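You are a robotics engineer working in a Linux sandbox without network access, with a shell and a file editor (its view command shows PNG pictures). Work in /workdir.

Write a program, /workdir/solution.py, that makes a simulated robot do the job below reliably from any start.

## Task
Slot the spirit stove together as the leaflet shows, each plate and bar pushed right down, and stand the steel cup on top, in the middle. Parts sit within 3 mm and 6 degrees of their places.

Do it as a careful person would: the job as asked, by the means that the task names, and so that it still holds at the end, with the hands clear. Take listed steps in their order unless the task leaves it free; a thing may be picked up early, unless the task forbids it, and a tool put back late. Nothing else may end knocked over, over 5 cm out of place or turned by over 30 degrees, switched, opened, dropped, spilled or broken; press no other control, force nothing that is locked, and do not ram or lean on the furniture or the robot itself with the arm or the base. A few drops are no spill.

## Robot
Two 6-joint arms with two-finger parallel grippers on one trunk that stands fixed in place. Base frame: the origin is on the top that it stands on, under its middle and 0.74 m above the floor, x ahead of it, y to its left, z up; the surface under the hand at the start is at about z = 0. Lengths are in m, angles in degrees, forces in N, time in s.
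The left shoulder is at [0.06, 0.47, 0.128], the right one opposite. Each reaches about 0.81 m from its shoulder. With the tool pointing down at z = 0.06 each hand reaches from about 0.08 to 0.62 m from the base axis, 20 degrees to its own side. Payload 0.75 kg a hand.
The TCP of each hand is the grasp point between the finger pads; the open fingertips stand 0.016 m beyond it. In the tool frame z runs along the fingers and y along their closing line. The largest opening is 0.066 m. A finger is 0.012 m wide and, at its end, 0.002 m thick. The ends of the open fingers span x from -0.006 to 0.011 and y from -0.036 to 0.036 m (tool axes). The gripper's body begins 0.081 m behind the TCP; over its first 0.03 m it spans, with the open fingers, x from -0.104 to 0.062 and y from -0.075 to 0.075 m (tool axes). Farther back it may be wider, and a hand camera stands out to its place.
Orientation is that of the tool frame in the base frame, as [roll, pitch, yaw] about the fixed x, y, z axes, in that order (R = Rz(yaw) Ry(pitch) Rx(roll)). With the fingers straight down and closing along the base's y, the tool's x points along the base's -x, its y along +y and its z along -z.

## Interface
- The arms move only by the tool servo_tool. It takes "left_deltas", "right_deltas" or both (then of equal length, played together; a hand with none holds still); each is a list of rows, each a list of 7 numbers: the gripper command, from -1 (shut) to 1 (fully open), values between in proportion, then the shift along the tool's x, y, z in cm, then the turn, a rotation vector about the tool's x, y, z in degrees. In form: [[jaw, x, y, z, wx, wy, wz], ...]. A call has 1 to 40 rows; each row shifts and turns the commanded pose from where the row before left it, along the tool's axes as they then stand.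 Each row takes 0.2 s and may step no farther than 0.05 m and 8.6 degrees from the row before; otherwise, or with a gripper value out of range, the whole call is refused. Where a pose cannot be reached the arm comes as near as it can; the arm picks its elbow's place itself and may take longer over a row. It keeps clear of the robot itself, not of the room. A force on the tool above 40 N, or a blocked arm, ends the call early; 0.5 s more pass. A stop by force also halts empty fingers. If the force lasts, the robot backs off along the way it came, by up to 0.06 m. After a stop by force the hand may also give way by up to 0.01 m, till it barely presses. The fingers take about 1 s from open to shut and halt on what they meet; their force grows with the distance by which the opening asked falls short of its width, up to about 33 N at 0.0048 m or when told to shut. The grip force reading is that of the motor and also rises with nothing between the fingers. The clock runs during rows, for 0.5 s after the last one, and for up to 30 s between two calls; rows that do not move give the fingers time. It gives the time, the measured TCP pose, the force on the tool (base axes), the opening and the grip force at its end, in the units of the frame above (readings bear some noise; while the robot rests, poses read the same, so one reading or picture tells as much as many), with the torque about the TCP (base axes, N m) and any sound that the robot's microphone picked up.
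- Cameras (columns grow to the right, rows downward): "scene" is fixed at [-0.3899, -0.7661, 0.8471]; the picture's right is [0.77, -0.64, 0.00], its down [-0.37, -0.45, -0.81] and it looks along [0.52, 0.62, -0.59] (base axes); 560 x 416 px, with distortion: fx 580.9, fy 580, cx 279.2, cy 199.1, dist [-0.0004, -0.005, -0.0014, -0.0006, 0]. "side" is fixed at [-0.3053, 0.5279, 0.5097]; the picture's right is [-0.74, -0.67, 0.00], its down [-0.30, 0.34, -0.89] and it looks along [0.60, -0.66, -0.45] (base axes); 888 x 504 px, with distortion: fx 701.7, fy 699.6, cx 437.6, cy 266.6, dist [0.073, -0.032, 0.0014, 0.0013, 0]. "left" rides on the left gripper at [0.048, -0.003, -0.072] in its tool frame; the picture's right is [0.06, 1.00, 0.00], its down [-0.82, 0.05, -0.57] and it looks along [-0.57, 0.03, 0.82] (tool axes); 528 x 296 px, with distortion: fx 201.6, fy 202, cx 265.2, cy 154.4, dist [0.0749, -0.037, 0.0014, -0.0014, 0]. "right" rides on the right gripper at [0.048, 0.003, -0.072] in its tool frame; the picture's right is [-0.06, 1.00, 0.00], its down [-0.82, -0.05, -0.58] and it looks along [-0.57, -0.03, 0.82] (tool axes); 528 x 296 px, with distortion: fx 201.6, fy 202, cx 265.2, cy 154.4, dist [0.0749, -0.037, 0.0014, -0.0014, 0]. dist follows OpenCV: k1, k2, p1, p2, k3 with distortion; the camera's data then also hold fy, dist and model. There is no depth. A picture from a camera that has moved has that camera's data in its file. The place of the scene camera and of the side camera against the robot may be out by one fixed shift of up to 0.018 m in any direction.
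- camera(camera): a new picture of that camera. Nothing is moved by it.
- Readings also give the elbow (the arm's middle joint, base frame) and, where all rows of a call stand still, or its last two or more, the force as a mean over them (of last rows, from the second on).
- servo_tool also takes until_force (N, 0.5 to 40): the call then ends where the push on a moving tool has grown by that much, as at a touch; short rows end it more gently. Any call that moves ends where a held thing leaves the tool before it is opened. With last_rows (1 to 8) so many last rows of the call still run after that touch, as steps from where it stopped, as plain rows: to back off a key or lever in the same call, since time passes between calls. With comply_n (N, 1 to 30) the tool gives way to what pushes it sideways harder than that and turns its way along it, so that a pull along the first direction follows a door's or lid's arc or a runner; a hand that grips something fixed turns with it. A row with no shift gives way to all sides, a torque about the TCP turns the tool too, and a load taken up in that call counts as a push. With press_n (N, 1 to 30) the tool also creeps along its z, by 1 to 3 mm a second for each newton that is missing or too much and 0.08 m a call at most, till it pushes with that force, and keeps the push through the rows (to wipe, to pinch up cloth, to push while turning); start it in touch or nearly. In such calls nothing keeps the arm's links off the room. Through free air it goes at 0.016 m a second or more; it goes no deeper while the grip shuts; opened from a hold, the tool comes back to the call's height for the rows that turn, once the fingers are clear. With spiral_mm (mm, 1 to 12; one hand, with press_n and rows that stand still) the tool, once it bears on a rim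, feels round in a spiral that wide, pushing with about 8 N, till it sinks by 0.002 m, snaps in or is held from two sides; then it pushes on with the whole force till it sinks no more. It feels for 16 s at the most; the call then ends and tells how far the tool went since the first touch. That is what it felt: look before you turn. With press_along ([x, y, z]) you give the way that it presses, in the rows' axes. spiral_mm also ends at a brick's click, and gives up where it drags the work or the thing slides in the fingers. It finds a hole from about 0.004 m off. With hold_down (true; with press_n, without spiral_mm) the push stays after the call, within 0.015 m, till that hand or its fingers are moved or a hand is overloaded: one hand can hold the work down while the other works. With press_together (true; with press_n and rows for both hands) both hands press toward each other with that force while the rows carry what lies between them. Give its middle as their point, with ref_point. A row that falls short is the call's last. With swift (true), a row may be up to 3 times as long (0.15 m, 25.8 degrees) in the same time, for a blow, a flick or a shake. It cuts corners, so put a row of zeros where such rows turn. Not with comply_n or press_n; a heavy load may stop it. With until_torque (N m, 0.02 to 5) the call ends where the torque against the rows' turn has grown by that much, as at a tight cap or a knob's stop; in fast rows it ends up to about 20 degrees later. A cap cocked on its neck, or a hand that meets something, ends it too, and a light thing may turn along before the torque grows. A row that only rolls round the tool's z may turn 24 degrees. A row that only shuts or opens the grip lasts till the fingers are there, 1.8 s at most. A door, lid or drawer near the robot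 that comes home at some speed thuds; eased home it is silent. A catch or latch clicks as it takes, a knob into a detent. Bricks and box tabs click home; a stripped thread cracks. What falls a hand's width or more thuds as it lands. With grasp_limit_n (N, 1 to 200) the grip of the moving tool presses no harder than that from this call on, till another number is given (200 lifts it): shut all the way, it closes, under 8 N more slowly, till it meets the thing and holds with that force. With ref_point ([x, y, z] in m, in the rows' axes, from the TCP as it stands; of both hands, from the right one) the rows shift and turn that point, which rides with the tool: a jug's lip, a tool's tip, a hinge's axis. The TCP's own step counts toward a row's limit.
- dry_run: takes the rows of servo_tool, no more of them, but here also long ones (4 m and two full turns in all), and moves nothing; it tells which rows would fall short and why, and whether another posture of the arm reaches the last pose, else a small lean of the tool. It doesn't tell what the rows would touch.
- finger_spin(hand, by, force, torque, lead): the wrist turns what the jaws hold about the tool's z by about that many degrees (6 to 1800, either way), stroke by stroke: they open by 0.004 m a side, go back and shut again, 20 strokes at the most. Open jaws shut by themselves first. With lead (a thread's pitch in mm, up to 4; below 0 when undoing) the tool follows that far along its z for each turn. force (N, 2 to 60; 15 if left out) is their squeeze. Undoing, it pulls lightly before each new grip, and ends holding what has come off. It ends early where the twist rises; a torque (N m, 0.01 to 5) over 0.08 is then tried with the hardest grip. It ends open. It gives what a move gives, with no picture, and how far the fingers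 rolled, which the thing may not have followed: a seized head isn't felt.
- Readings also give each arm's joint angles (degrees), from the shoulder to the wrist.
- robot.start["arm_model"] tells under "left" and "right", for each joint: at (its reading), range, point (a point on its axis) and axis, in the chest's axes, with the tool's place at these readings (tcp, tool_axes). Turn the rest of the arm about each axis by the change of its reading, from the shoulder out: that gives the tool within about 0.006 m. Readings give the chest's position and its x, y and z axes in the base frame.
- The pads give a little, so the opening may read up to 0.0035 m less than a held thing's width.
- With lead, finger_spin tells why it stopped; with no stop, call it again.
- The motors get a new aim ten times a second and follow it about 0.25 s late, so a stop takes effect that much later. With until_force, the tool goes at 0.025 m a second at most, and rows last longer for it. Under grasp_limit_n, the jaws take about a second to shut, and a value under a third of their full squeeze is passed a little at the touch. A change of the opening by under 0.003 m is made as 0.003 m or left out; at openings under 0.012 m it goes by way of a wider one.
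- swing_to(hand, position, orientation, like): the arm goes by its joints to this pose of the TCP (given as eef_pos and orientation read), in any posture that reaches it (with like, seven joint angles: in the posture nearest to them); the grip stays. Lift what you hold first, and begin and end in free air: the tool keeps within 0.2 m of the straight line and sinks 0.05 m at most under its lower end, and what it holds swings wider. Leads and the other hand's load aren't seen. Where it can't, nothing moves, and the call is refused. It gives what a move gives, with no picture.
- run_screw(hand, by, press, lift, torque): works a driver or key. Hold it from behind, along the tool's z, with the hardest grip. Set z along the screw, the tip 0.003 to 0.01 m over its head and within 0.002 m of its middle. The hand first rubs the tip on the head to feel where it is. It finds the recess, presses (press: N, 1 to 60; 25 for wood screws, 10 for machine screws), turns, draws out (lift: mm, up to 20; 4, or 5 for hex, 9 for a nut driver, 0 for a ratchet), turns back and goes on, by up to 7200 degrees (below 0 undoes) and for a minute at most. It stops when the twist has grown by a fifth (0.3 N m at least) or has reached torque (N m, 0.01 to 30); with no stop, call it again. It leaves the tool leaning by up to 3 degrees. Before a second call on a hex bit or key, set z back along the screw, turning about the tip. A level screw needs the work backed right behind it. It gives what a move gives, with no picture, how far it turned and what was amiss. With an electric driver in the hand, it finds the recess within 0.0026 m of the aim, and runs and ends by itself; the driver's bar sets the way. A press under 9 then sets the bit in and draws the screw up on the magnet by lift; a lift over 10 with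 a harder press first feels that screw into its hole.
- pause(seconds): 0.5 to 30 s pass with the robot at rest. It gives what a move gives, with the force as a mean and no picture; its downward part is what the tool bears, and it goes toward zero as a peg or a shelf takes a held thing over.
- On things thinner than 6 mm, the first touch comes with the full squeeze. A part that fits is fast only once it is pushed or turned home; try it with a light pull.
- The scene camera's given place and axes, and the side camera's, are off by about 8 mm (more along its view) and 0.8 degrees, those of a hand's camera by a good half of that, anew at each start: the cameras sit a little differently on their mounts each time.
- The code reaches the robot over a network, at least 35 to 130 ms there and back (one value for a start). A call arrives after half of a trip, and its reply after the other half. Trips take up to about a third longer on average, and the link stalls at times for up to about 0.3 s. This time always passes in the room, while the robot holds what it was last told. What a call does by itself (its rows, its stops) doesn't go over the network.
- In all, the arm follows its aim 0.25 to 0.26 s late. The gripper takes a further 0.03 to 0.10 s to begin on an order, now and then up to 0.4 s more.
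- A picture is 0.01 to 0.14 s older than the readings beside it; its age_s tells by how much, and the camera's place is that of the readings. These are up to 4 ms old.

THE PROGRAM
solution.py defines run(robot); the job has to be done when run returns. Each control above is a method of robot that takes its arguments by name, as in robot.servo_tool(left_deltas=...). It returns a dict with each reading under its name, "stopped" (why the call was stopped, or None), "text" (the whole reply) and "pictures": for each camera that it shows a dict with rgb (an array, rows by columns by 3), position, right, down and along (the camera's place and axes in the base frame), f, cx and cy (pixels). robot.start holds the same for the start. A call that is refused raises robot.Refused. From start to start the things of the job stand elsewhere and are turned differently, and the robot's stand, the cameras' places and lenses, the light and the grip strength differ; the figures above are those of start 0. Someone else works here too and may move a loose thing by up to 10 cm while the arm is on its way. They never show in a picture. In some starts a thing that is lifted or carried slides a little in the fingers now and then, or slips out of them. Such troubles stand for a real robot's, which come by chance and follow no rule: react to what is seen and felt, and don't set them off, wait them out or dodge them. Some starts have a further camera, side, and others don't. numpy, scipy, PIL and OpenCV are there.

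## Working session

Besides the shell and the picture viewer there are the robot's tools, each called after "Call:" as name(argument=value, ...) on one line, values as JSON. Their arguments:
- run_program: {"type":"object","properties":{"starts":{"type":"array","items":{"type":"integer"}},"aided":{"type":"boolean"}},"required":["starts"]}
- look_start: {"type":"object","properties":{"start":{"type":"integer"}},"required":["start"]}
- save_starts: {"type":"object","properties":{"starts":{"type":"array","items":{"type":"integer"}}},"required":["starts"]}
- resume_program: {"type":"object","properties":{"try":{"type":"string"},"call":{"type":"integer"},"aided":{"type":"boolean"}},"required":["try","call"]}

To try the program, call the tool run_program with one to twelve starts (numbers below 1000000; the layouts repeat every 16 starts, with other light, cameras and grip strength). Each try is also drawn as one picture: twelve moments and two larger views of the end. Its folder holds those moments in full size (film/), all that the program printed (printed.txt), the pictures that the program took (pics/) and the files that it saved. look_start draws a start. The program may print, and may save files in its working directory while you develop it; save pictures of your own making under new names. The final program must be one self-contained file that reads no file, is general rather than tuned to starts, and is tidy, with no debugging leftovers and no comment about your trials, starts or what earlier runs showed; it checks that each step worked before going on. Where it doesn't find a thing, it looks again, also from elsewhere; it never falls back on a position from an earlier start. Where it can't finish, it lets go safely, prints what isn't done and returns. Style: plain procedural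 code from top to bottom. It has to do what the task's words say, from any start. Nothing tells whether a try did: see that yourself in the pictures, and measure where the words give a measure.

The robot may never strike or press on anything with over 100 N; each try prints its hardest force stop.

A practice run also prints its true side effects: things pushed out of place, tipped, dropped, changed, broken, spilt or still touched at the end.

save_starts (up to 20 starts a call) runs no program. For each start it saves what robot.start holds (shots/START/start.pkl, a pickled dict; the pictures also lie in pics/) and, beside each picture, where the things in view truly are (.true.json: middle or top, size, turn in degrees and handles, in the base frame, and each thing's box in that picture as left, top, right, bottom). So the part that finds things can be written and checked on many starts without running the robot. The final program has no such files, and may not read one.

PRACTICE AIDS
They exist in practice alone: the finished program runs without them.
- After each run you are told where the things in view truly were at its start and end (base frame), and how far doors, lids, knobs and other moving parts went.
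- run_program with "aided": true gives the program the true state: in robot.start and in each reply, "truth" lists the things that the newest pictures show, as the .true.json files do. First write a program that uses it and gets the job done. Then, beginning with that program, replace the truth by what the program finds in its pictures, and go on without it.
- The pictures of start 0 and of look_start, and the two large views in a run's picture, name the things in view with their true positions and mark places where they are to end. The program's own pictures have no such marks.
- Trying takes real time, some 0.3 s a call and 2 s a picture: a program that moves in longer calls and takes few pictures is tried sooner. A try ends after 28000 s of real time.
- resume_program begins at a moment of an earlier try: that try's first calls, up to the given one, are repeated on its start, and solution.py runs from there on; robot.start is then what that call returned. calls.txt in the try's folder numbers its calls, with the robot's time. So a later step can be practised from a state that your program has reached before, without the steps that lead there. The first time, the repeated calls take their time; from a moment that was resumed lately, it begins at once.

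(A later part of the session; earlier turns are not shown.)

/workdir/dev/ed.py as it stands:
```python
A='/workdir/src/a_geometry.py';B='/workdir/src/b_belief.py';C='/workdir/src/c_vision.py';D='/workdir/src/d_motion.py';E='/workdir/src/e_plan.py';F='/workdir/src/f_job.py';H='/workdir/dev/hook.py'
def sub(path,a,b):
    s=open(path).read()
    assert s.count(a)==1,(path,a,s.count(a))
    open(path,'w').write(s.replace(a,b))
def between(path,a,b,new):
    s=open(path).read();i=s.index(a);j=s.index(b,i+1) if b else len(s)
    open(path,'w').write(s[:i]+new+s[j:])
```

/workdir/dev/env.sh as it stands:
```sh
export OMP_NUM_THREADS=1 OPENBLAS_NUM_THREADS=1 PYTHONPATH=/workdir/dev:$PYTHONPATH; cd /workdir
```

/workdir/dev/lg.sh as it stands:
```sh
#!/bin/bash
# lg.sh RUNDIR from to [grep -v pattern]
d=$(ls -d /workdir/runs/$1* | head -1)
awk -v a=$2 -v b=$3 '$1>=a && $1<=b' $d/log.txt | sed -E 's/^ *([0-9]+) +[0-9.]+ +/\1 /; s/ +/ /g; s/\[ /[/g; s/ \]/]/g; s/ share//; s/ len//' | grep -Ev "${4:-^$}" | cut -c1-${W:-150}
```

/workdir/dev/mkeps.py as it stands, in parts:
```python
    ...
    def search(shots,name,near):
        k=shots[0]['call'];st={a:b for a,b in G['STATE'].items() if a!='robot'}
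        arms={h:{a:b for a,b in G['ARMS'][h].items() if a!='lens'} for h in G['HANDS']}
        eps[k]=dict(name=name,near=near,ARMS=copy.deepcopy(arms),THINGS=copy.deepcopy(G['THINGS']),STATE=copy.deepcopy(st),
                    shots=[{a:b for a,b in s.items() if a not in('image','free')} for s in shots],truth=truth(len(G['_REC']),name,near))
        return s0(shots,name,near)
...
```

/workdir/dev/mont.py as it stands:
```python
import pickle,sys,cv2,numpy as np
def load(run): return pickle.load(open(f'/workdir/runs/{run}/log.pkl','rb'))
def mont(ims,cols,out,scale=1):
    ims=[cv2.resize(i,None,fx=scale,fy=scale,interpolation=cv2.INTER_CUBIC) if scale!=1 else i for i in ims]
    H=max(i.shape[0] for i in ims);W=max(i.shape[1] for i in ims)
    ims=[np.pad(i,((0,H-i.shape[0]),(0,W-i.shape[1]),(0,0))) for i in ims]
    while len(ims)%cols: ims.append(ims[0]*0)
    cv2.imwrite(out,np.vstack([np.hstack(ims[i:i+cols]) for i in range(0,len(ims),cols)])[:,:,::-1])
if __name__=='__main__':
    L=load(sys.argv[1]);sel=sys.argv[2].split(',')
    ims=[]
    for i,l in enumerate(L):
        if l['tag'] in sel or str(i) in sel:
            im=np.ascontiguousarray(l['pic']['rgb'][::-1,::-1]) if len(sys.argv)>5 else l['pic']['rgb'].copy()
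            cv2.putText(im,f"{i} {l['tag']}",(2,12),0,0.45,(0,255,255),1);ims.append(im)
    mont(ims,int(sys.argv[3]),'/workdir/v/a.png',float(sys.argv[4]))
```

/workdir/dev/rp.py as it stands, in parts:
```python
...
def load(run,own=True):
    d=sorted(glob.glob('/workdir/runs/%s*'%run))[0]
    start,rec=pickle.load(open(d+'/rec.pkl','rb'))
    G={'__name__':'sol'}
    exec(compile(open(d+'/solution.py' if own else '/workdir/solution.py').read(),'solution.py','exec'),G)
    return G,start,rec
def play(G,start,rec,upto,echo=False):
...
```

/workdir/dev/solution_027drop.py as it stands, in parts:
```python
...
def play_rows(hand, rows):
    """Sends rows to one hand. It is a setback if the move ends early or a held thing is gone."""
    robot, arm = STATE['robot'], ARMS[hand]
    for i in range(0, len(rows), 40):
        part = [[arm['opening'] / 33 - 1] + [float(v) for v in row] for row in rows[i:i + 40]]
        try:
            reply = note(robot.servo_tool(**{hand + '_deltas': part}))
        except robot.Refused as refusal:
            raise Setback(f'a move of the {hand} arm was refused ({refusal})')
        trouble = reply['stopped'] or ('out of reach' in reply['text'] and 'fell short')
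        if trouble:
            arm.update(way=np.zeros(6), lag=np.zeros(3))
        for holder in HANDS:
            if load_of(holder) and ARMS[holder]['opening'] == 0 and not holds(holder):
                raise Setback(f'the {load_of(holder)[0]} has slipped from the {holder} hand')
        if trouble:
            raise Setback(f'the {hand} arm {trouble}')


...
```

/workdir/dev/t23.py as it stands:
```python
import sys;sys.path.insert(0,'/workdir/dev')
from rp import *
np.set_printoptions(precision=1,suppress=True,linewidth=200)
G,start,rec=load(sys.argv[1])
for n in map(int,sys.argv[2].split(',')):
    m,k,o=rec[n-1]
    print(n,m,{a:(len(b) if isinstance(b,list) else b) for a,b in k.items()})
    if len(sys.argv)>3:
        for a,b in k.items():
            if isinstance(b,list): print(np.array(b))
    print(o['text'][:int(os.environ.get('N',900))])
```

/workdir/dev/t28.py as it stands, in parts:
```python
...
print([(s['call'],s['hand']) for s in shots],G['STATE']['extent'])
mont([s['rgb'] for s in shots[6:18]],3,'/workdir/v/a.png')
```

Call:
run_program(starts=[114,115,116,117,118,119], aided=true)

```text
start 114: the program ran to its end; ended at 1054 s after 751 calls; force stops 0; side effects: none; picture: runs/027_start114/film.png
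truly, at the start (base frame, m): stove pan middle [0.229, 0.006, 0.011], turned 119.0 degrees; side plate middle [0.387, 0.224, 0.05], turned -5.0 degrees; side plate middle [0.307, -0.31, 0.05], turned 19.0 degrees; door plate middle [0.291, -0.263, 0.05], turned 19.0 degrees; vent plate middle [0.391, 0.274, 0.05], turned -5.0 degrees; long pot bar middle [0.382, 0.174, 0.025], turned -5.0 degrees; short pot bar middle [0.274, -0.216, 0.025], turned 19.0 degrees; spirit burner middle [0.176, 0.262, 0.019], turned -69.0 degrees; flame ring middle [0.376, 0.063, 0.008], turned 96.0 degrees; steel cup middle [0.415, -0.122, 0.035], turned -6.0 degrees; plate rest middle [0.387, 0.224, 0.011], turned -95.0 degrees; plate rest middle [0.291, -0.263, 0.011], turned -71.0 degrees; stove leaflet middle [0.634, 0.011, 0.133], turned -95.0 degrees; penlight cell middle [0.265, -0.48, 0.012], turned -90.0 degrees; green flashlight middle [0.38, -0.535, 0.073], turned -81.0 degrees; penlight cell middle [0.265, -0.52, 0.012], turned -90.0 degrees
truly, at the end (base frame, m): stove pan middle [0.229, 0.006, 0.011], turned 119.0 degrees; side plate middle [0.201, 0.059, 0.044], turned -151.0 degrees; side plate middle [0.259, -0.046, 0.044], turned 29.0 degrees; door plate middle [0.186, -0.017, 0.044], turned 119.0 degrees; vent plate middle [0.274, 0.03, 0.044], turned -61.0 degrees; long pot bar middle [0.23, 0.006, 0.081], turned -62.0 degrees; short pot bar middle [0.23, 0.006, 0.081], turned 28.0 degrees; spirit burner middle [0.23, 0.006, 0.025], turned -74.0 degrees; flame ring middle [0.23, 0.005, 0.044], turned 91.0 degrees; steel cup middle [0.222, 0.017, 0.129], turned 130.0 degrees; green flashlight middle [0.38, -0.535, 0.073], turned -81.0 degrees; penlight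 cell middle [0.265, -0.48, 0.012], turned -90.0 degrees; penlight cell middle [0.265, -0.52, 0.012], turned -90.0 degrees; d cell middle [0.265, -0.569, 0.022], turned -90.0 degrees; battery rest middle [0.265, -0.56, 0.004], turned -90.0 degrees; yellow flashlight middle [0.39, -0.625, 0.098], turned -112.0 degrees
Setback: the burner has slipped from the left hand
Setback: the long bar has slipped from the left hand
Setback: the cup has slipped from the right hand
The stove is put together and the cup stands on it.

start 115: the program ran to its end; ended at 1074 s after 777 calls; force stops 0; side effects: none; picture: runs/027_start115/film.png
truly, at the start (base frame, m): stove pan middle [0.192, 0.216, 0.011], turned 84.0 degrees; side plate middle [0.269, 0.438, 0.05], turned 7.0 degrees; side plate middle [0.259, -0.021, 0.05], turned 30.0 degrees; door plate middle [0.234, 0.022, 0.05], turned 30.0 degrees; vent plate middle [0.263, 0.487, 0.05], turned 7.0 degrees; long pot bar middle [0.275, 0.388, 0.025], turned 7.0 degrees; short pot bar middle [0.21, 0.065, 0.025], turned 30.0 degrees; spirit burner middle [0.352, 0.311, 0.019], turned 84.0 degrees; flame ring middle [0.337, 0.214, 0.008], turned -117.0 degrees; steel cup middle [0.4, 0.111, 0.035], turned -162.0 degrees; plate rest middle [0.234, 0.022, 0.011], turned -60.0 degrees; plate rest middle [0.269, 0.438, 0.011], turned -83.0 degrees; penlight cell middle [0.215, -0.28, 0.012], turned -90.0 degrees; stove leaflet middle [0.597, 0.161, 0.133], turned -90.0 degrees; green flashlight middle [0.33, -0.335, 0.073], turned -81.0 degrees; penlight cell middle [0.215, -0.32, 0.012], turned -90.0 degrees
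truly, at the end (base frame, m): stove pan middle [0.192, 0.216, 0.011], turned 84.0 degrees; side plate middle [0.199, 0.276, 0.044], turned -6.0 degrees; side plate middle [0.186, 0.156, 0.044], turned 174.0 degrees; door plate middle [0.142, 0.221, 0.044], turned 84.0 degrees; vent plate middle [0.242, 0.211, 0.044], turned -96.0 degrees; long pot bar middle [0.193, 0.216, 0.081], turned 84.0 degrees; short pot bar middle [0.192, 0.216, 0.081], turned 174.0 degrees; spirit burner middle [0.192, 0.216, 0.025], turned 49.0 degrees; flame ring middle [0.193, 0.216, 0.044], turned -111.0 degrees; steel cup middle [0.187, 0.23, 0.129], turned 112.0 degrees; yellow flashlight middle [0.34, -0.425, 0.098], turned -112.0 degrees; green flashlight middle [0.33, -0.335, 0.073], turned -81.0 degrees; d cell middle [0.215, -0.429, 0.022], turned -90.0 degrees; d cell middle [0.215, -0.369, 0.022], turned -90.0 degrees; plate rest middle [0.268, 0.438, 0.011], turned -83.0 degrees; battery rest middle [0.215, -0.36, 0.004], turned -90.0 degrees
Setback: the flame ring has slipped from the left hand
Setback: the second side plate has slipped from the left hand
Setback: the door plate has slipped from the left hand
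Setback: the long bar has slipped from the left hand
Setback: the short bar has slipped from the left hand
The stove is put together and the cup stands on it.

start 116: the program ran to its end; ended at 1211 s after 822 calls; force stops 0; side effects: none; picture: runs/027_start116/film.png
truly, at the start (base frame, m): stove pan middle [0.234, 0.063, 0.011], turned 85.0 degrees; side plate middle [0.174, 0.314, 0.05], turned 6.0 degrees; side plate middle [0.21, -0.174, 0.05], turned -5.0 degrees; door plate middle [0.213, -0.124, 0.05], turned -5.0 degrees; vent plate middle [0.169, 0.363, 0.05], turned 6.0 degrees; long pot bar middle [0.179, 0.264, 0.025], turned 6.0 degrees; short pot bar middle [0.217, -0.074, 0.025], turned -5.0 degrees; spirit burner middle [0.351, 0.395, 0.019], turned -177.0 degrees; flame ring middle [0.37, 0.216, 0.008], turned 143.0 degrees; steel cup middle [0.404, 0.024, 0.035], turned -80.0 degrees; plate rest middle [0.213, -0.124, 0.011], turned -95.0 degrees; stove leaflet middle [0.584, 0.088, 0.133], turned -90.0 degrees; plate rest middle [0.174, 0.314, 0.011], turned -84.0 degrees; penlight cell middle [0.215, -0.38, 0.012], turned -90.0 degrees; green flashlight middle [0.33, -0.435, 0.073], turned -81.0 degrees; penlight cell middle [0.215, -0.42, 0.012], turned -90.0 degrees
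truly, at the end (base frame, m): stove pan middle [0.234, 0.063, 0.011], turned 85.0 degrees; side plate middle [0.239, 0.123, 0.044], turned -4.0 degrees; side plate middle [0.229, 0.003, 0.044], turned -5.0 degrees; door plate middle [0.184, 0.067, 0.044], turned 85.0 degrees; vent plate middle [0.284, 0.059, 0.044], turned -95.0 degrees; long pot bar middle [0.234, 0.063, 0.081], turned 85.0 degrees; short pot bar middle [0.234, 0.063, 0.081], turned 175.0 degrees; spirit burner middle [0.234, 0.064, 0.025], turned 176.0 degrees; flame ring middle [0.234, 0.064, 0.044], turned 124.0 degrees; steel cup middle [0.268, 0.091, 0.125], turned -52.0 degrees; green flashlight middle [0.33, -0.435, 0.073], turned -81.0 degrees; yellow flashlight middle [0.34, -0.525, 0.098], turned -112.0 degrees; d cell middle [0.215, -0.469, 0.022], turned -90.0 degrees; penlight cell middle [0.215, -0.42, 0.012], turned -90.0 degrees; d cell middle [0.215, -0.529, 0.022], turned -90.0 degrees; penlight cell middle [0.215, -0.38, 0.012], turned -90.0 degrees
Setback: the burner has slipped from the left hand
Setback: the first side plate has slipped from the left hand
Setback: the second side plate has slipped from the right hand
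Setback: the door plate has slipped from the right hand
Setback: the long bar has slipped from the left hand
Setback: the cup has slipped from the left hand
Setback: no arm reaches the cup and its place
Setback: no arm reaches the cup and its place
Setback: no arm reaches the cup and its place
Setback: no arm reaches the cup and its place
Setback: no arm reaches the cup and its place
Setback: no arm reaches the cup and its place
Setback: no arm reaches the cup and its place
Setback: no arm reaches the cup and its place
Setback: no arm reaches the cup and its place
Setback: no arm reaches the cup and its place
Setback: no arm reaches the cup and its place
Setback: no arm reaches the cup and its place
Not done: cup

start 117: the program ran to its end; ended at 1405 s after 944 calls; force stops 0; side effects: none; picture: runs/027_start117/film.png
truly, at the start (base frame, m): stove pan middle [0.202, 0.011, 0.011], turned -83.0 degrees; side plate middle [0.239, 0.225, 0.05], turned 9.0 degrees; side plate middle [0.28, -0.262, 0.05], turned 1.0 degrees; door plate middle [0.279, -0.212, 0.05], turned 1.0 degrees; vent plate middle [0.231, 0.275, 0.05], turned 9.0 degrees; long pot bar middle [0.247, 0.176, 0.025], turned 9.0 degrees; short pot bar middle [0.278, -0.162, 0.025], turned 1.0 degrees; spirit burner middle [0.451, 0.179, 0.019], turned 166.0 degrees; flame ring middle [0.368, 0.072, 0.008], turned -159.0 degrees; steel cup middle [0.424, -0.179, 0.035], turned 65.0 degrees; plate rest middle [0.239, 0.225, 0.011], turned -81.0 degrees; plate rest middle [0.279, -0.212, 0.011], turned -89.0 degrees; stove leaflet middle [0.656, 0.093, 0.133], turned -90.0 degrees
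truly, at the end (base frame, m): stove pan middle [0.202, 0.011, 0.011], turned -83.0 degrees; side plate middle [0.195, 0.071, 0.044], turned 7.0 degrees; side plate middle [0.209, -0.049, 0.044], turned 7.0 degrees; door plate middle [0.152, 0.004, 0.044], turned -83.0 degrees; vent plate middle [0.251, 0.017, 0.044], turned -83.0 degrees; long pot bar middle [0.201, 0.01, 0.081], turned -83.0 degrees; short pot bar middle [0.201, 0.01, 0.081], turned 7.0 degrees; spirit burner middle [0.202, 0.011, 0.025], turned -118.0 degrees; flame ring middle [0.202, 0.011, 0.044], turned -32.0 degrees; steel cup middle [0.2, -0.003, 0.129], turned -98.0 degrees; green flashlight middle [0.38, -0.535, 0.073], turned -81.0 degrees; penlight cell middle [0.265, -0.48, 0.012], turned -90.0 degrees; penlight cell middle [0.265, -0.52, 0.012], turned -90.0 degrees; d cell middle [0.265, -0.569, 0.022], turned -90.0 degrees; battery rest middle [0.265, -0.56, 0.004], turned -90.0 degrees; yellow flashlight middle [0.39, -0.625, 0.098], turned -112.0 degrees
Setback: the burner has slipped from the left hand
Setback: the flame ring has slipped from the left hand
Setback: the first side plate has slipped from the left hand
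Setback: the door plate has slipped from the right hand
Setback: the door plate has slipped from the right hand
Setback: the long bar has slipped from the left hand
Setback: the short bar has slipped from the right hand
Setback: the short bar has slipped from the right hand
Setback: the cup has slipped from the right hand
Setback: the jaws shut to 0 mm on the cup
The stove is put together and the cup stands on it.

start 118: the program ran to its end; ended at 991 s after 731 calls; force stops 0; side effects: none; picture: runs/027_start118/film.png
truly, at the start (base frame, m): stove pan middle [0.171, 0.201, 0.011], turned 149.0 degrees; side plate middle [0.325, 0.421, 0.05], turned -22.0 degrees; side plate middle [0.258, -0.075, 0.05], turned 4.0 degrees; door plate middle [0.255, -0.025, 0.05], turned 4.0 degrees; vent plate middle [0.344, 0.467, 0.05], turned -22.0 degrees; long pot bar middle [0.306, 0.375, 0.025], turned -22.0 degrees; short pot bar middle [0.252, 0.025, 0.025], turned 4.0 degrees; spirit burner middle [0.382, 0.276, 0.019], turned -21.0 degrees; flame ring middle [0.384, -0.114, 0.008], turned 4.0 degrees; steel cup middle [0.383, 0.074, 0.035], turned -76.0 degrees; plate rest middle [0.255, -0.025, 0.011], turned -86.0 degrees; plate rest middle [0.325, 0.421, 0.011], turned -112.0 degrees; stove leaflet middle [0.592, 0.211, 0.133], turned -88.0 degrees; penlight cell middle [0.215, -0.28, 0.012], turned -90.0 degrees; green flashlight middle [0.33, -0.335, 0.073], turned -81.0 degrees; penlight cell middle [0.215, -0.32, 0.012], turned -90.0 degrees
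truly, at the end (base frame, m): stove pan middle [0.171, 0.201, 0.011], turned 149.0 degrees; side plate middle [0.12, 0.233, 0.044], turned -121.0 degrees; side plate middle [0.223, 0.171, 0.044], turned 59.0 degrees; door plate middle [0.197, 0.245, 0.044], turned -31.0 degrees; vent plate middle [0.147, 0.159, 0.044], turned -31.0 degrees; long pot bar middle [0.172, 0.202, 0.081], turned -31.0 degrees; short pot bar middle [0.172, 0.202, 0.081], turned -120.0 degrees; spirit burner middle [0.172, 0.202, 0.025], turned -50.0 degrees; flame ring middle [0.172, 0.203, 0.044], turned -29.0 degrees; steel cup middle [0.173, 0.189, 0.129], turned -87.0 degrees; yellow flashlight middle [0.34, -0.425, 0.098], turned -112.0 degrees; green flashlight middle [0.33, -0.335, 0.073], turned -81.0 degrees; d cell middle [0.215, -0.429, 0.022], turned -90.0 degrees; d cell middle [0.215, -0.369, 0.022], turned -90.0 degrees; plate rest middle [0.325, 0.421, 0.011], turned -112.0 degrees; battery rest middle [0.215, -0.36, 0.004], turned -90.0 degrees
Setback: the flame ring has slipped from the right hand
Setback: the vent plate has slipped from the left hand
Setback: the door plate has slipped from the left hand
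The stove is put together and the cup stands on it.

start 119: the program ran to its end; ended at 1232 s after 899 calls; force stops 0; side effects: none; picture: runs/027_start119/film.png
truly, at the start (base frame, m): stove pan middle [0.173, 0.013, 0.011], turned 153.0 degrees; side plate middle [0.272, 0.216, 0.05], turned 26.0 degrees; side plate middle [0.285, -0.287, 0.05], turned -3.0 degrees; door plate middle [0.288, -0.238, 0.05], turned -3.0 degrees; vent plate middle [0.25, 0.261, 0.05], turned 26.0 degrees; long pot bar middle [0.294, 0.171, 0.025], turned 26.0 degrees; short pot bar middle [0.29, -0.188, 0.025], turned -3.0 degrees; spirit burner middle [0.362, 0.01, 0.019], turned -23.0 degrees; flame ring middle [0.512, 0.172, 0.008], turned -85.0 degrees; steel cup middle [0.442, -0.102, 0.035], turned -56.0 degrees; plate rest middle [0.288, -0.238, 0.011], turned -93.0 degrees; plate rest middle [0.272, 0.216, 0.011], turned -64.0 degrees; stove leaflet middle [0.636, -0.099, 0.133], turned -93.0 degrees; penlight cell middle [0.265, -0.48, 0.012], turned -90.0 degrees; green flashlight middle [0.38, -0.535, 0.073], turned -81.0 degrees; penlight cell middle [0.265, -0.52, 0.012], turned -90.0 degrees
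truly, at the end (base frame, m): stove pan middle [0.173, 0.013, 0.011], turned 153.0 degrees; side plate middle [0.12, 0.041, 0.044], turned -117.0 degrees; side plate middle [0.227, -0.013, 0.044], turned -117.0 degrees; door plate middle [0.15, -0.031, 0.044], turned 153.0 degrees; vent plate middle [0.196, 0.058, 0.044], turned -27.0 degrees; long pot bar middle [0.174, 0.014, 0.081], turned -27.0 degrees; short pot bar middle [0.174, 0.014, 0.081], turned 63.0 degrees; spirit burner middle [0.174, 0.013, 0.025], turned -48.0 degrees; flame ring middle [0.174, 0.012, 0.044], turned -119.0 degrees; steel cup middle [0.186, 0.008, 0.129], turned -25.0 degrees; green flashlight middle [0.38, -0.535, 0.073], turned -81.0 degrees; penlight cell middle [0.265, -0.48, 0.012], turned -90.0 degrees; penlight cell middle [0.265, -0.52, 0.012], turned -90.0 degrees; d cell middle [0.265, -0.569, 0.022], turned -90.0 degrees; battery rest middle [0.265, -0.56, 0.004], turned -90.0 degrees; yellow flashlight middle [0.39, -0.625, 0.098], turned -112.0 degrees
Setback: the burner has slipped from the left hand
Setback: the flame ring has slipped from the left hand
Setback: the first side plate has slipped from the left hand
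Setback: the second side plate has slipped from the right hand
Setback: the left arm fell short
Setback: the second side plate does not go down
Setback: the door plate has slipped from the right hand
Setback: the long bar has slipped from the left hand
The stove is put together and the cup stands on it.
```

```bash
. /workdir/dev/env.sh; cp solution.py dev/solution_027drop.py; python3 dev/score.py 027; python3 dev/drops.py 027 | cut -c1-150 | grep -v "^       [0-2] " | uniq -f2 | head -70
```

```text
027_start114 751 calls OK   burner 1.0, ring 1.4, side 1.2, side 1.0, vent 1.3, door 1.4, long 1.0, short 1.0, cup 2.0 setbacks 3
027_start115 777 calls OK   burner 0.0, ring 1.0, side 0.8, side 0.4, vent 0.4, door 0.4, long 1.0, short 0.0, cup 1.0 setbacks 5
027_start116 822 calls FAIL burner 1.0, ring 1.0, side 0.3, side 0.3, vent 0.4, door 0.4, long 0.0/t6, short 0.0/t3, cup 46.7/t33 setbacks 18
027_start117 944 calls FAIL burner 0.0, ring 0.0/t180, side 0.5, side 0.5, vent 0.6, door 1.0, long 1.4, short 1.4, cup 0.1 setbacks 10
027_start118 731 calls OK   burner 1.4, ring 2.2, side 1.2, side 1.1, vent 2.0, door 1.2, long 1.4, short 1.4, cup 2.4 setbacks 3
027_start119 899 calls OK   burner 1.0, ring 1.4, side 0.9, side 1.4, vent 0.5/t2, door 0.6/t2, long 1.4, short 1.4, cup 1.0 setbacks 8
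== 027_start114
78 FOUND burner [164 240 19.] tilt 0 yaw -0 .99 .05 .04 | true [ 165 242 19] yaw -720 tilt 0 [0 38]
477 FOUND long bar [309 62 2] tilt 90 yaw -62 .05 .07 .05 | true [ 310 64 2] yaw -620 tilt 90 [0 3]
       15  [-66. -1 13.] z[0 -0 0.] 26 0 >  [19. -0. 14] z[0.2 -0. -1.] 3 0
660 LOST cup [353 -87 35.] tilt 0 yaw 0 .48 .49 .40 .38 .45 | true [ 299 -173 36] yaw -770 tilt 90 [-8 79]
698 FOUND cup [293 -161 32] tilt 90 yaw -77 .32 .36 .33 .35 .42 .35 .33 .37 .27 .08 .06 .02 .03 .05 .02 .10 .04 .03 .52 .56 .58 | true [ 299 -173 36] 
       3  [1 31 52] z[0.6 0. -0.8] 4 0
== 027_start115
128 FOUND flame ring [214 237 31] tilt 59 yaw -168 .58 .59 .54 | true [ 212 240 32] yaw -1670 tilt 58 [-1 64]
269 FOUND second side plate [257 -22. 50] tilt 5 yaw -151 .63 .46 .49 .53 | true [ 258 -19 50] yaw 300 tilt 5 [12 88]
424 FOUND door plate [207 71 30] tilt 141 yaw 28 .40 .48 .51 | true [ 208 75 31] yaw 290 tilt 141 [0 61]
       10  [44. 0. 17.] z[0 0. 0] 3 0 >  [0. 0. 57] z[0.2 0. -1.] 3 0
542 FOUND long bar [285 348 1.] tilt 89 yaw 4 .81 .88 .84 | true [ 280 352 2] yaw 50 tilt 90 [0 3]
       16  [66. -1 13.] z[0. -1. 0.] 26 0 >  [-40. 0. 15] z[0.5 0. -0.8] 3 0
668 FOUND short bar [207 78 25] tilt 2 yaw -153 .49 .55 .62 | true [ 207 82 25] yaw 280 tilt 0 [12 38]
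== 027_start116
78 FOUND burner [362 392 18] tilt 0 yaw 0 .08 .94 .98 | true [ 360 392 19] yaw -1360 tilt 0 [0 38]
209 FOUND first side plate [176 312 49] tilt 3 yaw -174 .61 .49 .51 | true [ 175 311 50] yaw 60 tilt 3 [12 88]
295 FOUND second side plate [206 -215 12] tilt 106 yaw -5 .78 .79 .78 | true [ 205 -216 12] yaw -50 tilt 107 [0 25]
       11  [58 -1 50.] z[-0. -1. -0] 13 0 >  [0. 0. 57] z[-0.2 0. -1.] 3 0
476 FOUND door plate [162 -54 30] tilt 68 yaw -160 .86 .91 .84 | true [ 162 -54 30] yaw 210 tilt 69 [0 59]
       7  [-14. -1 59.] z[0. -1. 0.] 34 0 >  [20. 0. 57] z[-0.2 0. -1.] 3 0
601 FOUND long bar [184 226 1] tilt 92 yaw 6 .84 .92 .90 | true [ 184 225 2] yaw 60 tilt 90 [0 3]
       14  [66. -1 13.] z[0. -1. 0.] 26 0 >  [-19. 0. 14] z[0.2 0. -1.] 3 0
772 LOST cup [278 70 35.] tilt 0 yaw 0 .23 .16 .13 .16 .11 | true [ 268 91 125] yaw -520 tilt 33 [68 181]
809 FOUND cup [202 -394 35] tilt 84 yaw -2 .34 .33 .26 .20 .19 .23 .21 .20 .24 .07 .10 .25 .05 .08 .25 .14 .06 .17 .34 .37 .39 | true [ 268 91 125] ya
       inf
    809 SETBACK no arm reaches the cup and its place
== 027_start117
78 FOUND burner [444 163 19.] tilt 0 yaw -0 .12 .14 .13 | true [ 441 166 19] yaw 1600 tilt 0 [0 38]
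159 FOUND flame ring [287 20 16.] tilt 25 yaw -180 .74 .83 .77 | true [ 286 22 17] yaw 240 tilt 157 [-3 37]
239 FOUND first side plate [241 227 50] tilt 5 yaw -172 .54 .52 .50 | true [ 238 229 50] yaw 90 tilt 5 [12 88]
454 FOUND door plate [302 -88 9] tilt 78 yaw -165 .83 .82 .88 | true [ 299 -88 9] yaw 150 tilt 78 [0 18]
       7  [-14. -1 59.] z[0. -1. 0.] 34 0 >  [35. 0. 57.] z[0. 0. -1.] 3 0
486 FOUND door plate [302 -98 8] tilt 100 yaw -164 .86 .90 .87 | true [ 300 -97 8] yaw 160 tilt 101 [0 17]
       11  [-68 -1 26.] z[-0. -1. -0] 13 0 >  [0. 0. 57.] z[0. 0. -1.] 3 0
611 FOUND long bar [199 115 44] tilt 89 yaw -34 .98 .04 .01 | true [ 197 116 45] yaw -340 tilt 90 [0 90]
       7  [26. -1 13.] z[0. -1. 0.] 26 0 >  [-19. 0. 13] z[-0. 0. -1.] 3 0
723 FOUND short bar [239. -72 12] tilt 0 yaw 5 .34 .44 .49 | true [ 236 -72 13] yaw 50 tilt 0 [0 26]
       6  [-40. 0. 15] z[0.5 0. -0.8] 3 0
753 FOUND short bar [146 -109 1.] tilt 91 yaw 19 .88 .91 .97 | true [ 144 -109 2] yaw -1610 tilt 90 [0 3]
       14  [-26. -1 13.] z[0. -1. 0.] 26 0 >  [19. 0. 13] z[0. 0. -1.] 3 0
866 FOUND cup [336 -43 31] tilt 90 yaw 42 .53 .46 .46 .48 | true [ 343 -35 25] yaw 430 tilt 90 [-26 76]
       4  [3 -31 53] z[0.8 0. -0.6] 4 0
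    878 SETBACK the jaws shut to 0 mm on the cup
894 FOUND cup [325 -27 31] tilt 90 yaw 31 .42 .49 .51 | true [ 333 -21 25] yaw 310 tilt 90 [-26 76]
       8  [6 31 54.] z[0.9 0. -0.5] 4 0
== 027_start118
126 FOUND flame ring [381 -113 7] tilt 0 yaw 0 .06 .03 .98 | true [ 384 -113 8] yaw 20 tilt 0 [0 16]
336 FOUND vent plate [331 415 23] tilt 89 yaw 157 .71 .73 .69 | true [ 329 414 23] yaw -220 tilt 90 [21 24]
       15  [68 -1 26.] z[-0. -1. -0] 13 0 >  [-52. 0. 59] z[0 -0. -0] 3 0 >  [35. 0. 57.] z[0. 0. -1.] 3 0
476 FOUND door plate [262 67 13] tilt 107 yaw 3 .79 .83 .86 | true [ 264 67 12] yaw 40 tilt 107 [0 25]
       13  [68 -1 26.] z[0. -1. 0] 13 0 >  [0. 0. 57] z[-0.2 0. -1.] 3 0
== 027_start119
80 FOUND burner on pan [175 10 29.] tilt 11 yaw 176 .90 .67 .75 | true [ 176 11 29] yaw -400 tilt 10 [5 54]
169 FOUND flame ring [377 66 7] tilt 0 yaw 0 .95 .96 .94 | true [ 379 67 8] yaw -1070 tilt 0 [0 16]
249 FOUND first side plate [266 214 50] tilt 1 yaw 26 .69 .49 .48 | true [ 268 215 50] yaw 260 tilt 0 [12 88]
340 FOUND second side plate [404. 1 1] tilt 90 yaw 42 .40 .55 .54 | true [ 406 2 2] yaw -1380 tilt 90 [0 3]
       16  [58 -1 62.] z[-0. -1. -0] 13 0 >  [0. 0. 57] z[0.2 0. -1.] 3 0
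    356 SETBACK the left arm fell short
    434 SETBACK the second side plate does not go down
579 FOUND door plate [289 -268 22] tilt 90 yaw -167 .74 .76 .79 | true [ 291 -268 23] yaw 130 tilt 90 [21 24]
       7  [-14. -1 59.] z[0. -1. 0.] 34 0 >  [35. -0. 57] z[-0.2 0. -1.] 3 0
709 FOUND long bar [303. 143 1] tilt 90 yaw 21 .89 .91 .86 | true [ 304 144 2] yaw 200 tilt 90 [0 3]
       12  [66. -1 13.] z[0. -1. 0.] 26 0 >  [-19. 0. 13] z[-0. 0. -1.] 3 0
```

```bash
. /workdir/dev/env.sh; W=150 dev/lg.sh 027_start117 150 215 'fit|steer|nudge|TRUE' | head -30; cat > dev/t31.py <<'E'
import sys;sys.path.insert(0,'/workdir/dev')
from rp import *
G,start,rec=load('027_start117');play(G,start,rec,212);ims=[]
import json
for s in G['SHOTS']:
    if not (108<s['call']<212): continue
    ts=rec[s['call']-1][2].get('truth') or []
    ts=ts['things'] if isinstance(ts,dict) else ts
    t=[t for t in ts if t['name']=='flame ring']
    if not t: continue
    cam=G['where'](s['hand']+' camera',s['joints']);p=G['moved'](np.linalg.inv(cam),np.array(t[0]['centre'])*1000);px=G['project'](s,p)
    r=int(40*s['f']/p[2]);x,y=px.astype(int)
    if r<30 or x<r or y<r*0.7 or x>528-r or y>296-r*.7: continue
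    im=cv2.resize(np.pad(s['rgb'],((r,r),(r,r),(0,0)))[y:y+2*r,x:x+2*r],(300,300),interpolation=cv2.INTER_CUBIC);im=(255*(im/255)**0.7).astype(np.uint8)
    cv2.putText(im,'%d t%d'%(s['call'],t[0]['tilt']),(3,14),0,0.5,(255,255,0),1);ims.append(im)
print(len(ims));mont(ims[::max(len(ims)//12,1)][:15],5,'/workdir/v/a.png')
E
python3 dev/t31.py
```

```text
150 > go_and_watch flame ring 55 300
153 search 2 0.74 flame ring on None mid [288.4 19.5 17.6] tilt 24 yaw -175
153 > go_and_watch flame ring 60 230
156 search 3 0.83 flame ring on None mid [288.2 19.8 17.7] tilt 24 yaw -26
156 > go_and_watch flame ring 45 190
159 search 4 0.77 flame ring on None mid [288.1 20.2 16.6] tilt 21 yaw -180
159 FOUND flame ring on None mid [287.5 20.6 16.] tilt 25 yaw -180
159 plan flame ring cost 0.1 left [0. 0. 5.] z[0. 0. -1.] span 51 skew 0
159 > take left flame ring
160 travel left q [-51. 47.9 43.8 -21.2 102.8 -27.4] at [327.7 20.8 98.1] err [0.2 -1.6 4.1]
170 jaws left 0 -> 49.7
173 plan flame ring cost 0.0 left [-0.6 0. 7.1] z[0. 0. -1.] span 51 skew 0
173 > set_down left flame ring pan
174 travel left q [-72.4 26.7 73.6 -0.1 80.2 6.8] at [206.2 6.5 116.4] err [1.5 0.1 1.7]
175 > go_and_watch flame ring
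191 > push_home left flame ring pan
203 offset flame ring [1.1 0.3]
204 jaws left 66 -> 66.0
211 SET flame ring [0.6 -0. -0.1 0.7 0.6 0.]
211 plan first side plate cost 0.6 left [0. 0. 57.8] z[-0.2 0. -1.] span 3 skew 0
211 plan second side plate cost 0.8 right [0. 0. 57.8] z[-0.2 0. -1.] span 3 skew 0
211 plan first side plate cost 0.4 left [0. 0. 57.] z[0. 0. -1.] span 3 skew 0
211 plan second side plate cost 0.3 right [0. 0. 57.] z[0. 0. -1.] span 3 skew 0
211 plan first side plate cost 0.4 left [0. 0. 57.] z[0. 0. -1.] span 3 skew 0
211 > take left first side plate
212 travel left q [-52.6 -7.9 112.2 0. 77. -65.] at [245.7 225.6 161.1] err [-0.3 0.7 1.4]
12
```

View /workdir/v/a.png

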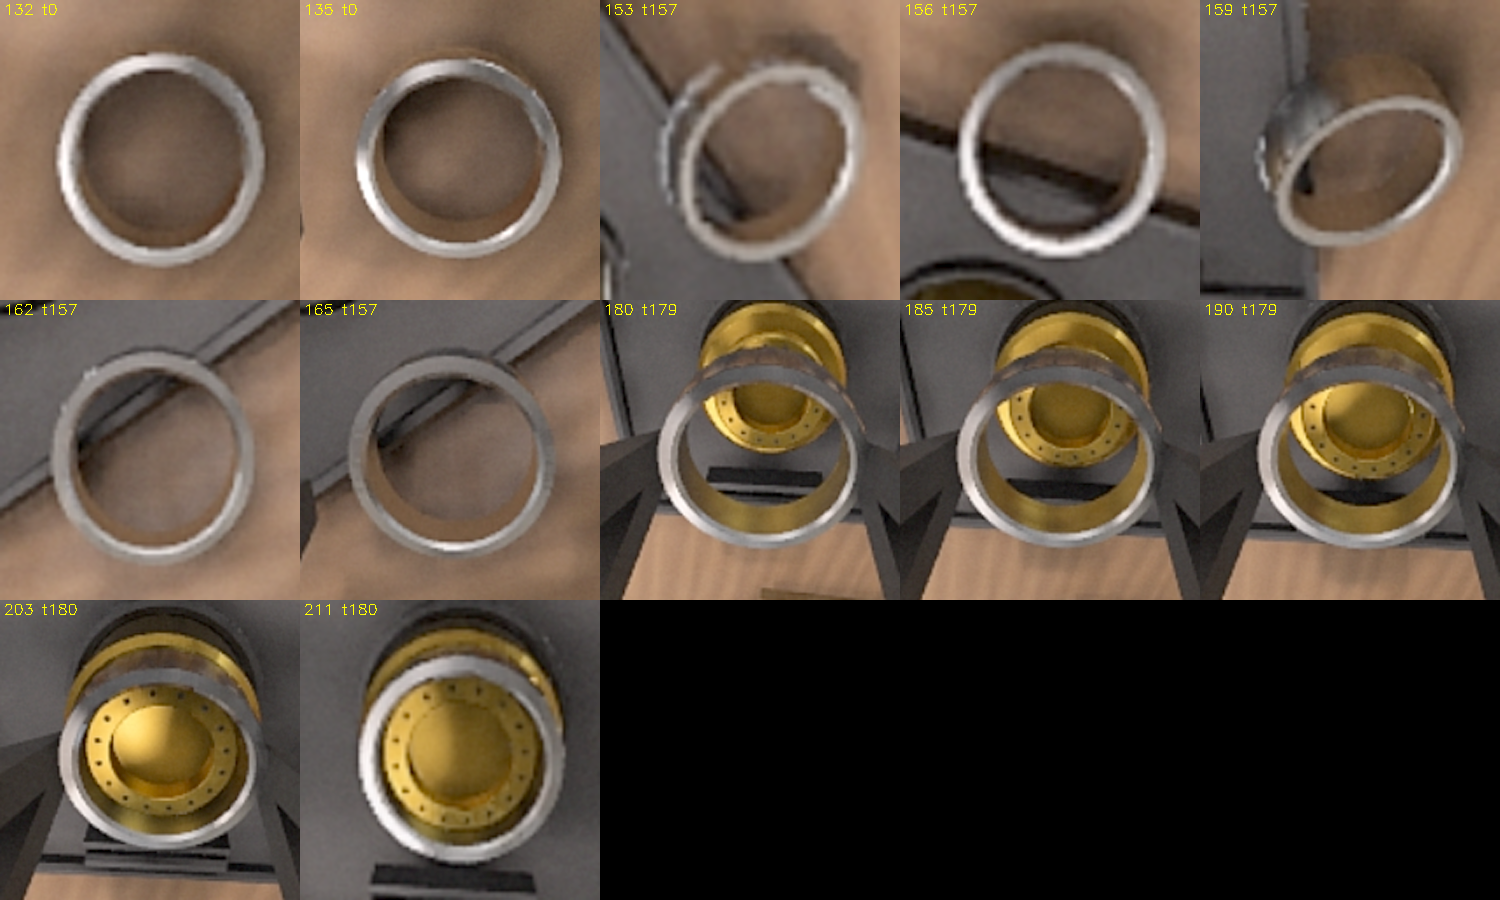

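```bash
. /workdir/dev/env.sh; W=165 dev/lg.sh 027_start119 352 358 'fit|TRUE'; N=2500 python3 dev/t23.py 027_start119 356 | grep "out of reach\|left_joint\|left_eef"; W=175 dev/lg.sh 027_start119 404 440 'fit.*pan'
```

```text
352 nudge left [0.9 0.6 -3.7] got [0.3 -0.1 -0.] rot [0. -0.1 0.3] z 19.7 Fz 12.8 w 17.0
353 nudge left [0.7 0.7 -3.6] got [0.2 -0.4 -0.] rot [0.1 -0.1 0.1] z 19.7 Fz 14.0 w 17.3
354 nudge left [0.5 0.9 -3.6] got [0.8 -0.9 -0.2] rot [-0.3 -0.1 -0.1] z 19.5 Fz 17.4 w 17.3
354 > feel_down left
355 jaws left 0 -> 0.0
356 SETBACK the left arm fell short
356 > recover
357 > draw_clear left
358 steer left z 25.1 err [0.7 -0.7 -4.9] rot [-1.8 -1. 0.2] Fz 18.3 w 17.0
left_eef_pos: [0.3491, -0.0248, 0.0197]
left_joint angles: [61.0, 43.1, 0.0, 64.6, -4.4, 61.2, 14.8]
left hand out of reach, approached as far as the arm can: row 1 (row 1: the arm can't take that pose from this posture; short by 0.0 m and 3.0 degrees)
404 fit left/second side plate 0.76 661 tw [-0. 0.2 -0.2 0. -0.1 -0.1] chi 1
407 TRUE side plate [227. -13. 79.] P [-1.3 59.9] yaw -117.0 tilt 1 [40. 119.]
407 nudge right [-0.2 -0.6 -14.1] got [-0.1 0.3 -7.2] rot [0.7 -0.3 0.3] z 114.4 Fz 3.6 w 2.5 miss [-0.2 1.4 -0.1 -2.5 -0.5 35.9]
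409 fit left/second side plate 0.73 649 tw [0. -0.1 -0. 0.2 0.1 0.1] chi 0
412 TRUE side plate [227. -12. 71.] P [-2.2 59.5] yaw -117.0 tilt 1 [31. 111.]
412 nudge right [-0.4 -1.1 -12.3] got [-0.4 1.1 -7.6] rot [0.2 0.2 0.] z 106.1 Fz 7.0 w 2.5 miss [-0.3 1.5 -0.1 -3.2 -1.6 27.6]
412 > push_home right second side plate pan
413 TRUE side plate [227. -13. 67.] P [-1.3 59.9] yaw -117.0 tilt 1 [28. 106.]
413 nudge right [-0. -1.6 -3.] got [0.3 -1.3 -4.] rot [-0.4 0.1 0.1] z 102.1 Fz 4.6 w 2.5 miss [-0.3 1.1 -0. -1.6 -0.6 23.6]
414 TRUE side plate [226. -14. 64.] P [-0. 59.5] yaw -117.0 tilt 1 [25. 103.]
414 nudge right [-0.1 -0.9 -3.] got [-0.3 -1.1 -2.6] rot [-0.2 0.1 -0.] z 99.5 Fz 5.7 w 2.5 miss [-0.3 0.9 -0. -0.2 -0.4 21.]
415 TRUE side plate [226. -15. 59.] P [0.9 59.9] yaw -117.0 tilt 0 [20. 97.]
415 nudge right [0.1 -0.3 -3.] got [0.1 -0.5 -5.7] rot [-0.6 0.1 -0.] z 93.8 Fz -0.5 w 2.5 miss [-0.1 0.3 -0.1 1. 0.1 15.3]
416 TRUE side plate [226. -15. 57.] P [0.9 59.9] yaw -117.0 tilt 0 [19. 95.]
416 nudge right [0.2 0.4 -3.] got [-0.3 -0.2 -1.5] rot [-0.2 0.1 0.] z 92.3 Fz 1.8 w 2.5 miss [-0.1 0.1 -0.1 1.5 -0.1 13.8]
417 TRUE side plate [227. -14. 54.] P [-0.5 60.4] yaw -117.0 tilt 0 [16. 92.]
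417 nudge right [0.4 0.6 -3.] got [0.6 1.2 -3.] rot [0.1 0. 0.] z 89.4 Fz 3.5 w 2.5 miss [-0.2 0.2 -0.1 0.1 -0.1 10.9]
418 TRUE side plate [227. -13. 52.] P [-1.3 59.9] yaw -117.0 tilt 0 [14. 91.]
418 nudge right [0.1 0.1 -3.] got [0.3 0.9 -1.8] rot [0.1 -0.1 -0.] z 87.6 Fz 4.2 w 2.5 miss [-0.2 0.3 -0.1 -1. -0.2 9.1]
419 TRUE side plate [227. -13. 51.] P [-1.3 59.9] yaw -117.0 tilt 0 [12. 89.]
419 nudge right [-0.1 -0.4 -3.] got [0.2 0.4 -1.6] rot [0.1 -0.1 -0.] z 86.0 Fz 10.9 w 2.5 miss [-0.2 0.4 -0.1 -1.6 -0.2 7.5]
420 TRUE side plate [227. -13. 50.] P [-1.3 59.9] yaw -117.0 tilt 1 [10. 89.]
420 nudge right [-0. -0. -3.] got [-0.3 -0.8 -1.1] rot [-0.1 0. 0.1] z 84.9 Fz 12.0 w 2.5 miss [-0.2 0.3 -0. -0.6 -0.1 6.4]
421 nudge right [-0. -0. -3.] got [-0.3 0.1 -0.1] rot [-0. 0. -0.] z 84.8 Fz 14.9 w 2.5 miss [-0.2 0.3 -0. -0.5 -0.4 6.3]
422 TRUE side plate [226. -14. 48.] P [-0. 59.5] yaw -117.0 tilt 2 [8. 89.]
422 nudge right [-0. -0. -3.] got [-0.6 -0.5 -1.5] rot [-0.1 0. -0.] z 83.3 Fz 18.9 w 2.5 miss [-0.2 0.2 -0. 0.3 -0.7 4.8]
423 TRUE spirit burner [174. 13. 25.] P [-0.5 0.9] yaw -48.0 tilt 0 [6. 44.]
423 nudge right [0. 0. 7.] got [0.1 0.1 -0.1] rot [-0.1 -0.1 -0.] z 83.2 Fz 5.9 w 2.5 miss [-0.1 0.2 -0. 0.2 -0.5 4.7]
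425 fit left/second side plate 0.70 535 tw [0.1 1.9 -0. -1.8 0.3 0.4] chi 23
427 offset second side plate [1.8 7.7]
428 nudge right [0. 0. -3.] got [0. -0. -0.1] rot [-0. -0. -0.] z 83.2 Fz 15.1 w 2.5 miss [-0. 2.1 -0.1 -1.7 -0.4 5.2]
429 TRUE side plate [226. -14. 47.] P [-0. 59.5] yaw -117.0 tilt 3 [6. 89.]
429 nudge right [0. 0. -3.] got [-0.5 -0.5 -0.9] rot [-0.1 0. -0.] z 82.3 Fz 19.9 w 2.5 miss [-0. 2. -0.1 -0.9 -0.6 4.3]
430 nudge right [0. 0. 7.2] got [0. 0. 0.] rot [-0. 0. 0.] z 82.3 Fz 3.3 w 2.5 miss [-0. 2. -0.1 -0.9 -0.6 4.3]
432 fit left/second side plate 0.69 532 tw [0. 0.9 -0.1 -1.1 0.1 0.1] chi 4
434 offset second side plate [1.9 7.4]
434 SETBACK the second side plate does not go down
434 > recover
435 TRUE side plate [226. -14. 48.] P [-0. 59.5] yaw -117.0 tilt 3 [6. 89.]
435 > draw_clear left
435 > draw_clear right
436 steer right z 87.4 err [0.2 -0.4 -4.2] rot [-0.2 0. -0.] Fz 1.4 w 2.5
437 TRUE side plate [225. -15. 61.] P [1.3 59.] yaw -117.0 tilt 2 [21. 101.]
437 steer right z 107.4 err [-0.2 -0.6 -11.4] rot [-1.3 0.6 0.1] Fz -4.6 w 2.5
437 plan second side plate cost 1.5 right [0.8 -0.3 56.3] z[-0.2 0. -1.] span 3 skew 0
437 > set_down right second side plate pan
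438 TRUE side plate [226. -14. 63.] P [-0. 59.5] yaw -117.0 tilt 2 [23. 103.]
439 TRUE side plate [226. -14. 105.] P [-0. 59.5] yaw -117.0 tilt 1 [67. 144.]
439 travel right q [71.3 20. 79.6 -3.4 70.9 10.9] at [225.1 -14.5 140.1] err [-0. -0.5 -1.8]
440 TRUE side plate [227. -13. 97.] P [-1.3 59.9] yaw -117.0 tilt 1 [58. 137.]
440 steer right z 123.9 err [0.7 0.5 8.7] rot [0.5 -0.3 -0.] Fz 5.0 w 2.5
440 > go_and_watch second side plate
```

```bash
. /workdir/dev/env.sh; python3 - <<'E'
from ed import *
sub('/workdir/dev/mkeps.py',"        eps[k]=dict(","        if sys._getframe(1).f_code.co_name!='scan' and sys._getframe(2).f_code.co_name!='scan': eps[k]=dict(")
sub(D,"('out of reach' in reply['text'] and 'fell short')","(len(rows) > 1 and 'out of reach' in reply['text'] and 'fell short')")
E
(python3 dev/mkeps.py 027_start116 > /tmp/m1.txt 2>&1 &) ; python3 dev/mkeps.py 027_start114 > /tmp/m2.txt 2>&1; sleep 30; cat /tmp/m1.txt /tmp/m2.txt
```

```text
027_start114 69 burner 4 ([0.165, 0.242, 0.019], 0)
027_start114 468 long bar 4 ([0.31, 0.064, 0.002], 90)
027_start114 645 cup 6 ([0.299, -0.173, 0.036], 90)
027_start114 689 cup 4 ([0.299, -0.173, 0.036], 90)
```

```bash
. /workdir/dev/env.sh; for i in $(seq 30); do pgrep -f mkeps >/dev/null || break; sleep 10; done; cat /tmp/m1.txt; grep -n "len(rows) > 1" src/d_motion.py | cut -c1-80; python3 dev/srch.py 027_116_75 027_114_645 027_114_689 110_782 'KS=[4,6]'; ls dev/eps | grep 027_116
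```

```text
027_start116 69 burner 4 ([0.36, 0.392, 0.019], 0)
027_start116 200 first side plate 4 ([0.175, 0.311, 0.05], 3)
027_start116 286 second side plate 4 ([0.205, -0.216, 0.012], 107)
027_start116 467 door plate 4 ([0.162, -0.054, 0.03], 69)
027_start116 592 long bar 4 ([0.184, 0.225, 0.002], 90)
027_start116 757 cup 6 ([0.268, 0.091, 0.125], 33)
027_start116 800 cup 4 ([0.268, 0.091, 0.125], 33)
89:        trouble = reply['stopped'] or (len(rows) > 1 and 'out of reach' in re
025_110_782 cup            0  | 0.54 d  9 t   0 y  0    | 0.55 d  9 t   1 y  0    7s
027_114_645 cup           90  | 0.40 d  6 t  -1 y  0    | 0.41 d  5 t  -0 y  0    10s
027_114_689 cup           90  | 0.57 d  5 t   0 y  0    | 0.59 d  5 t   0 y  0    7s
027_116_757 cup           33  | 0.13 d 78 t -11 y  0 XX | 0.11 d 79 t  -9 y  0 XX 9s
6 of 8
027_116_069.pkl
027_116_200.pkl
027_116_286.pkl
027_116_467.pkl
027_116_592.pkl
027_116_757.pkl
027_116_800.pkl
```

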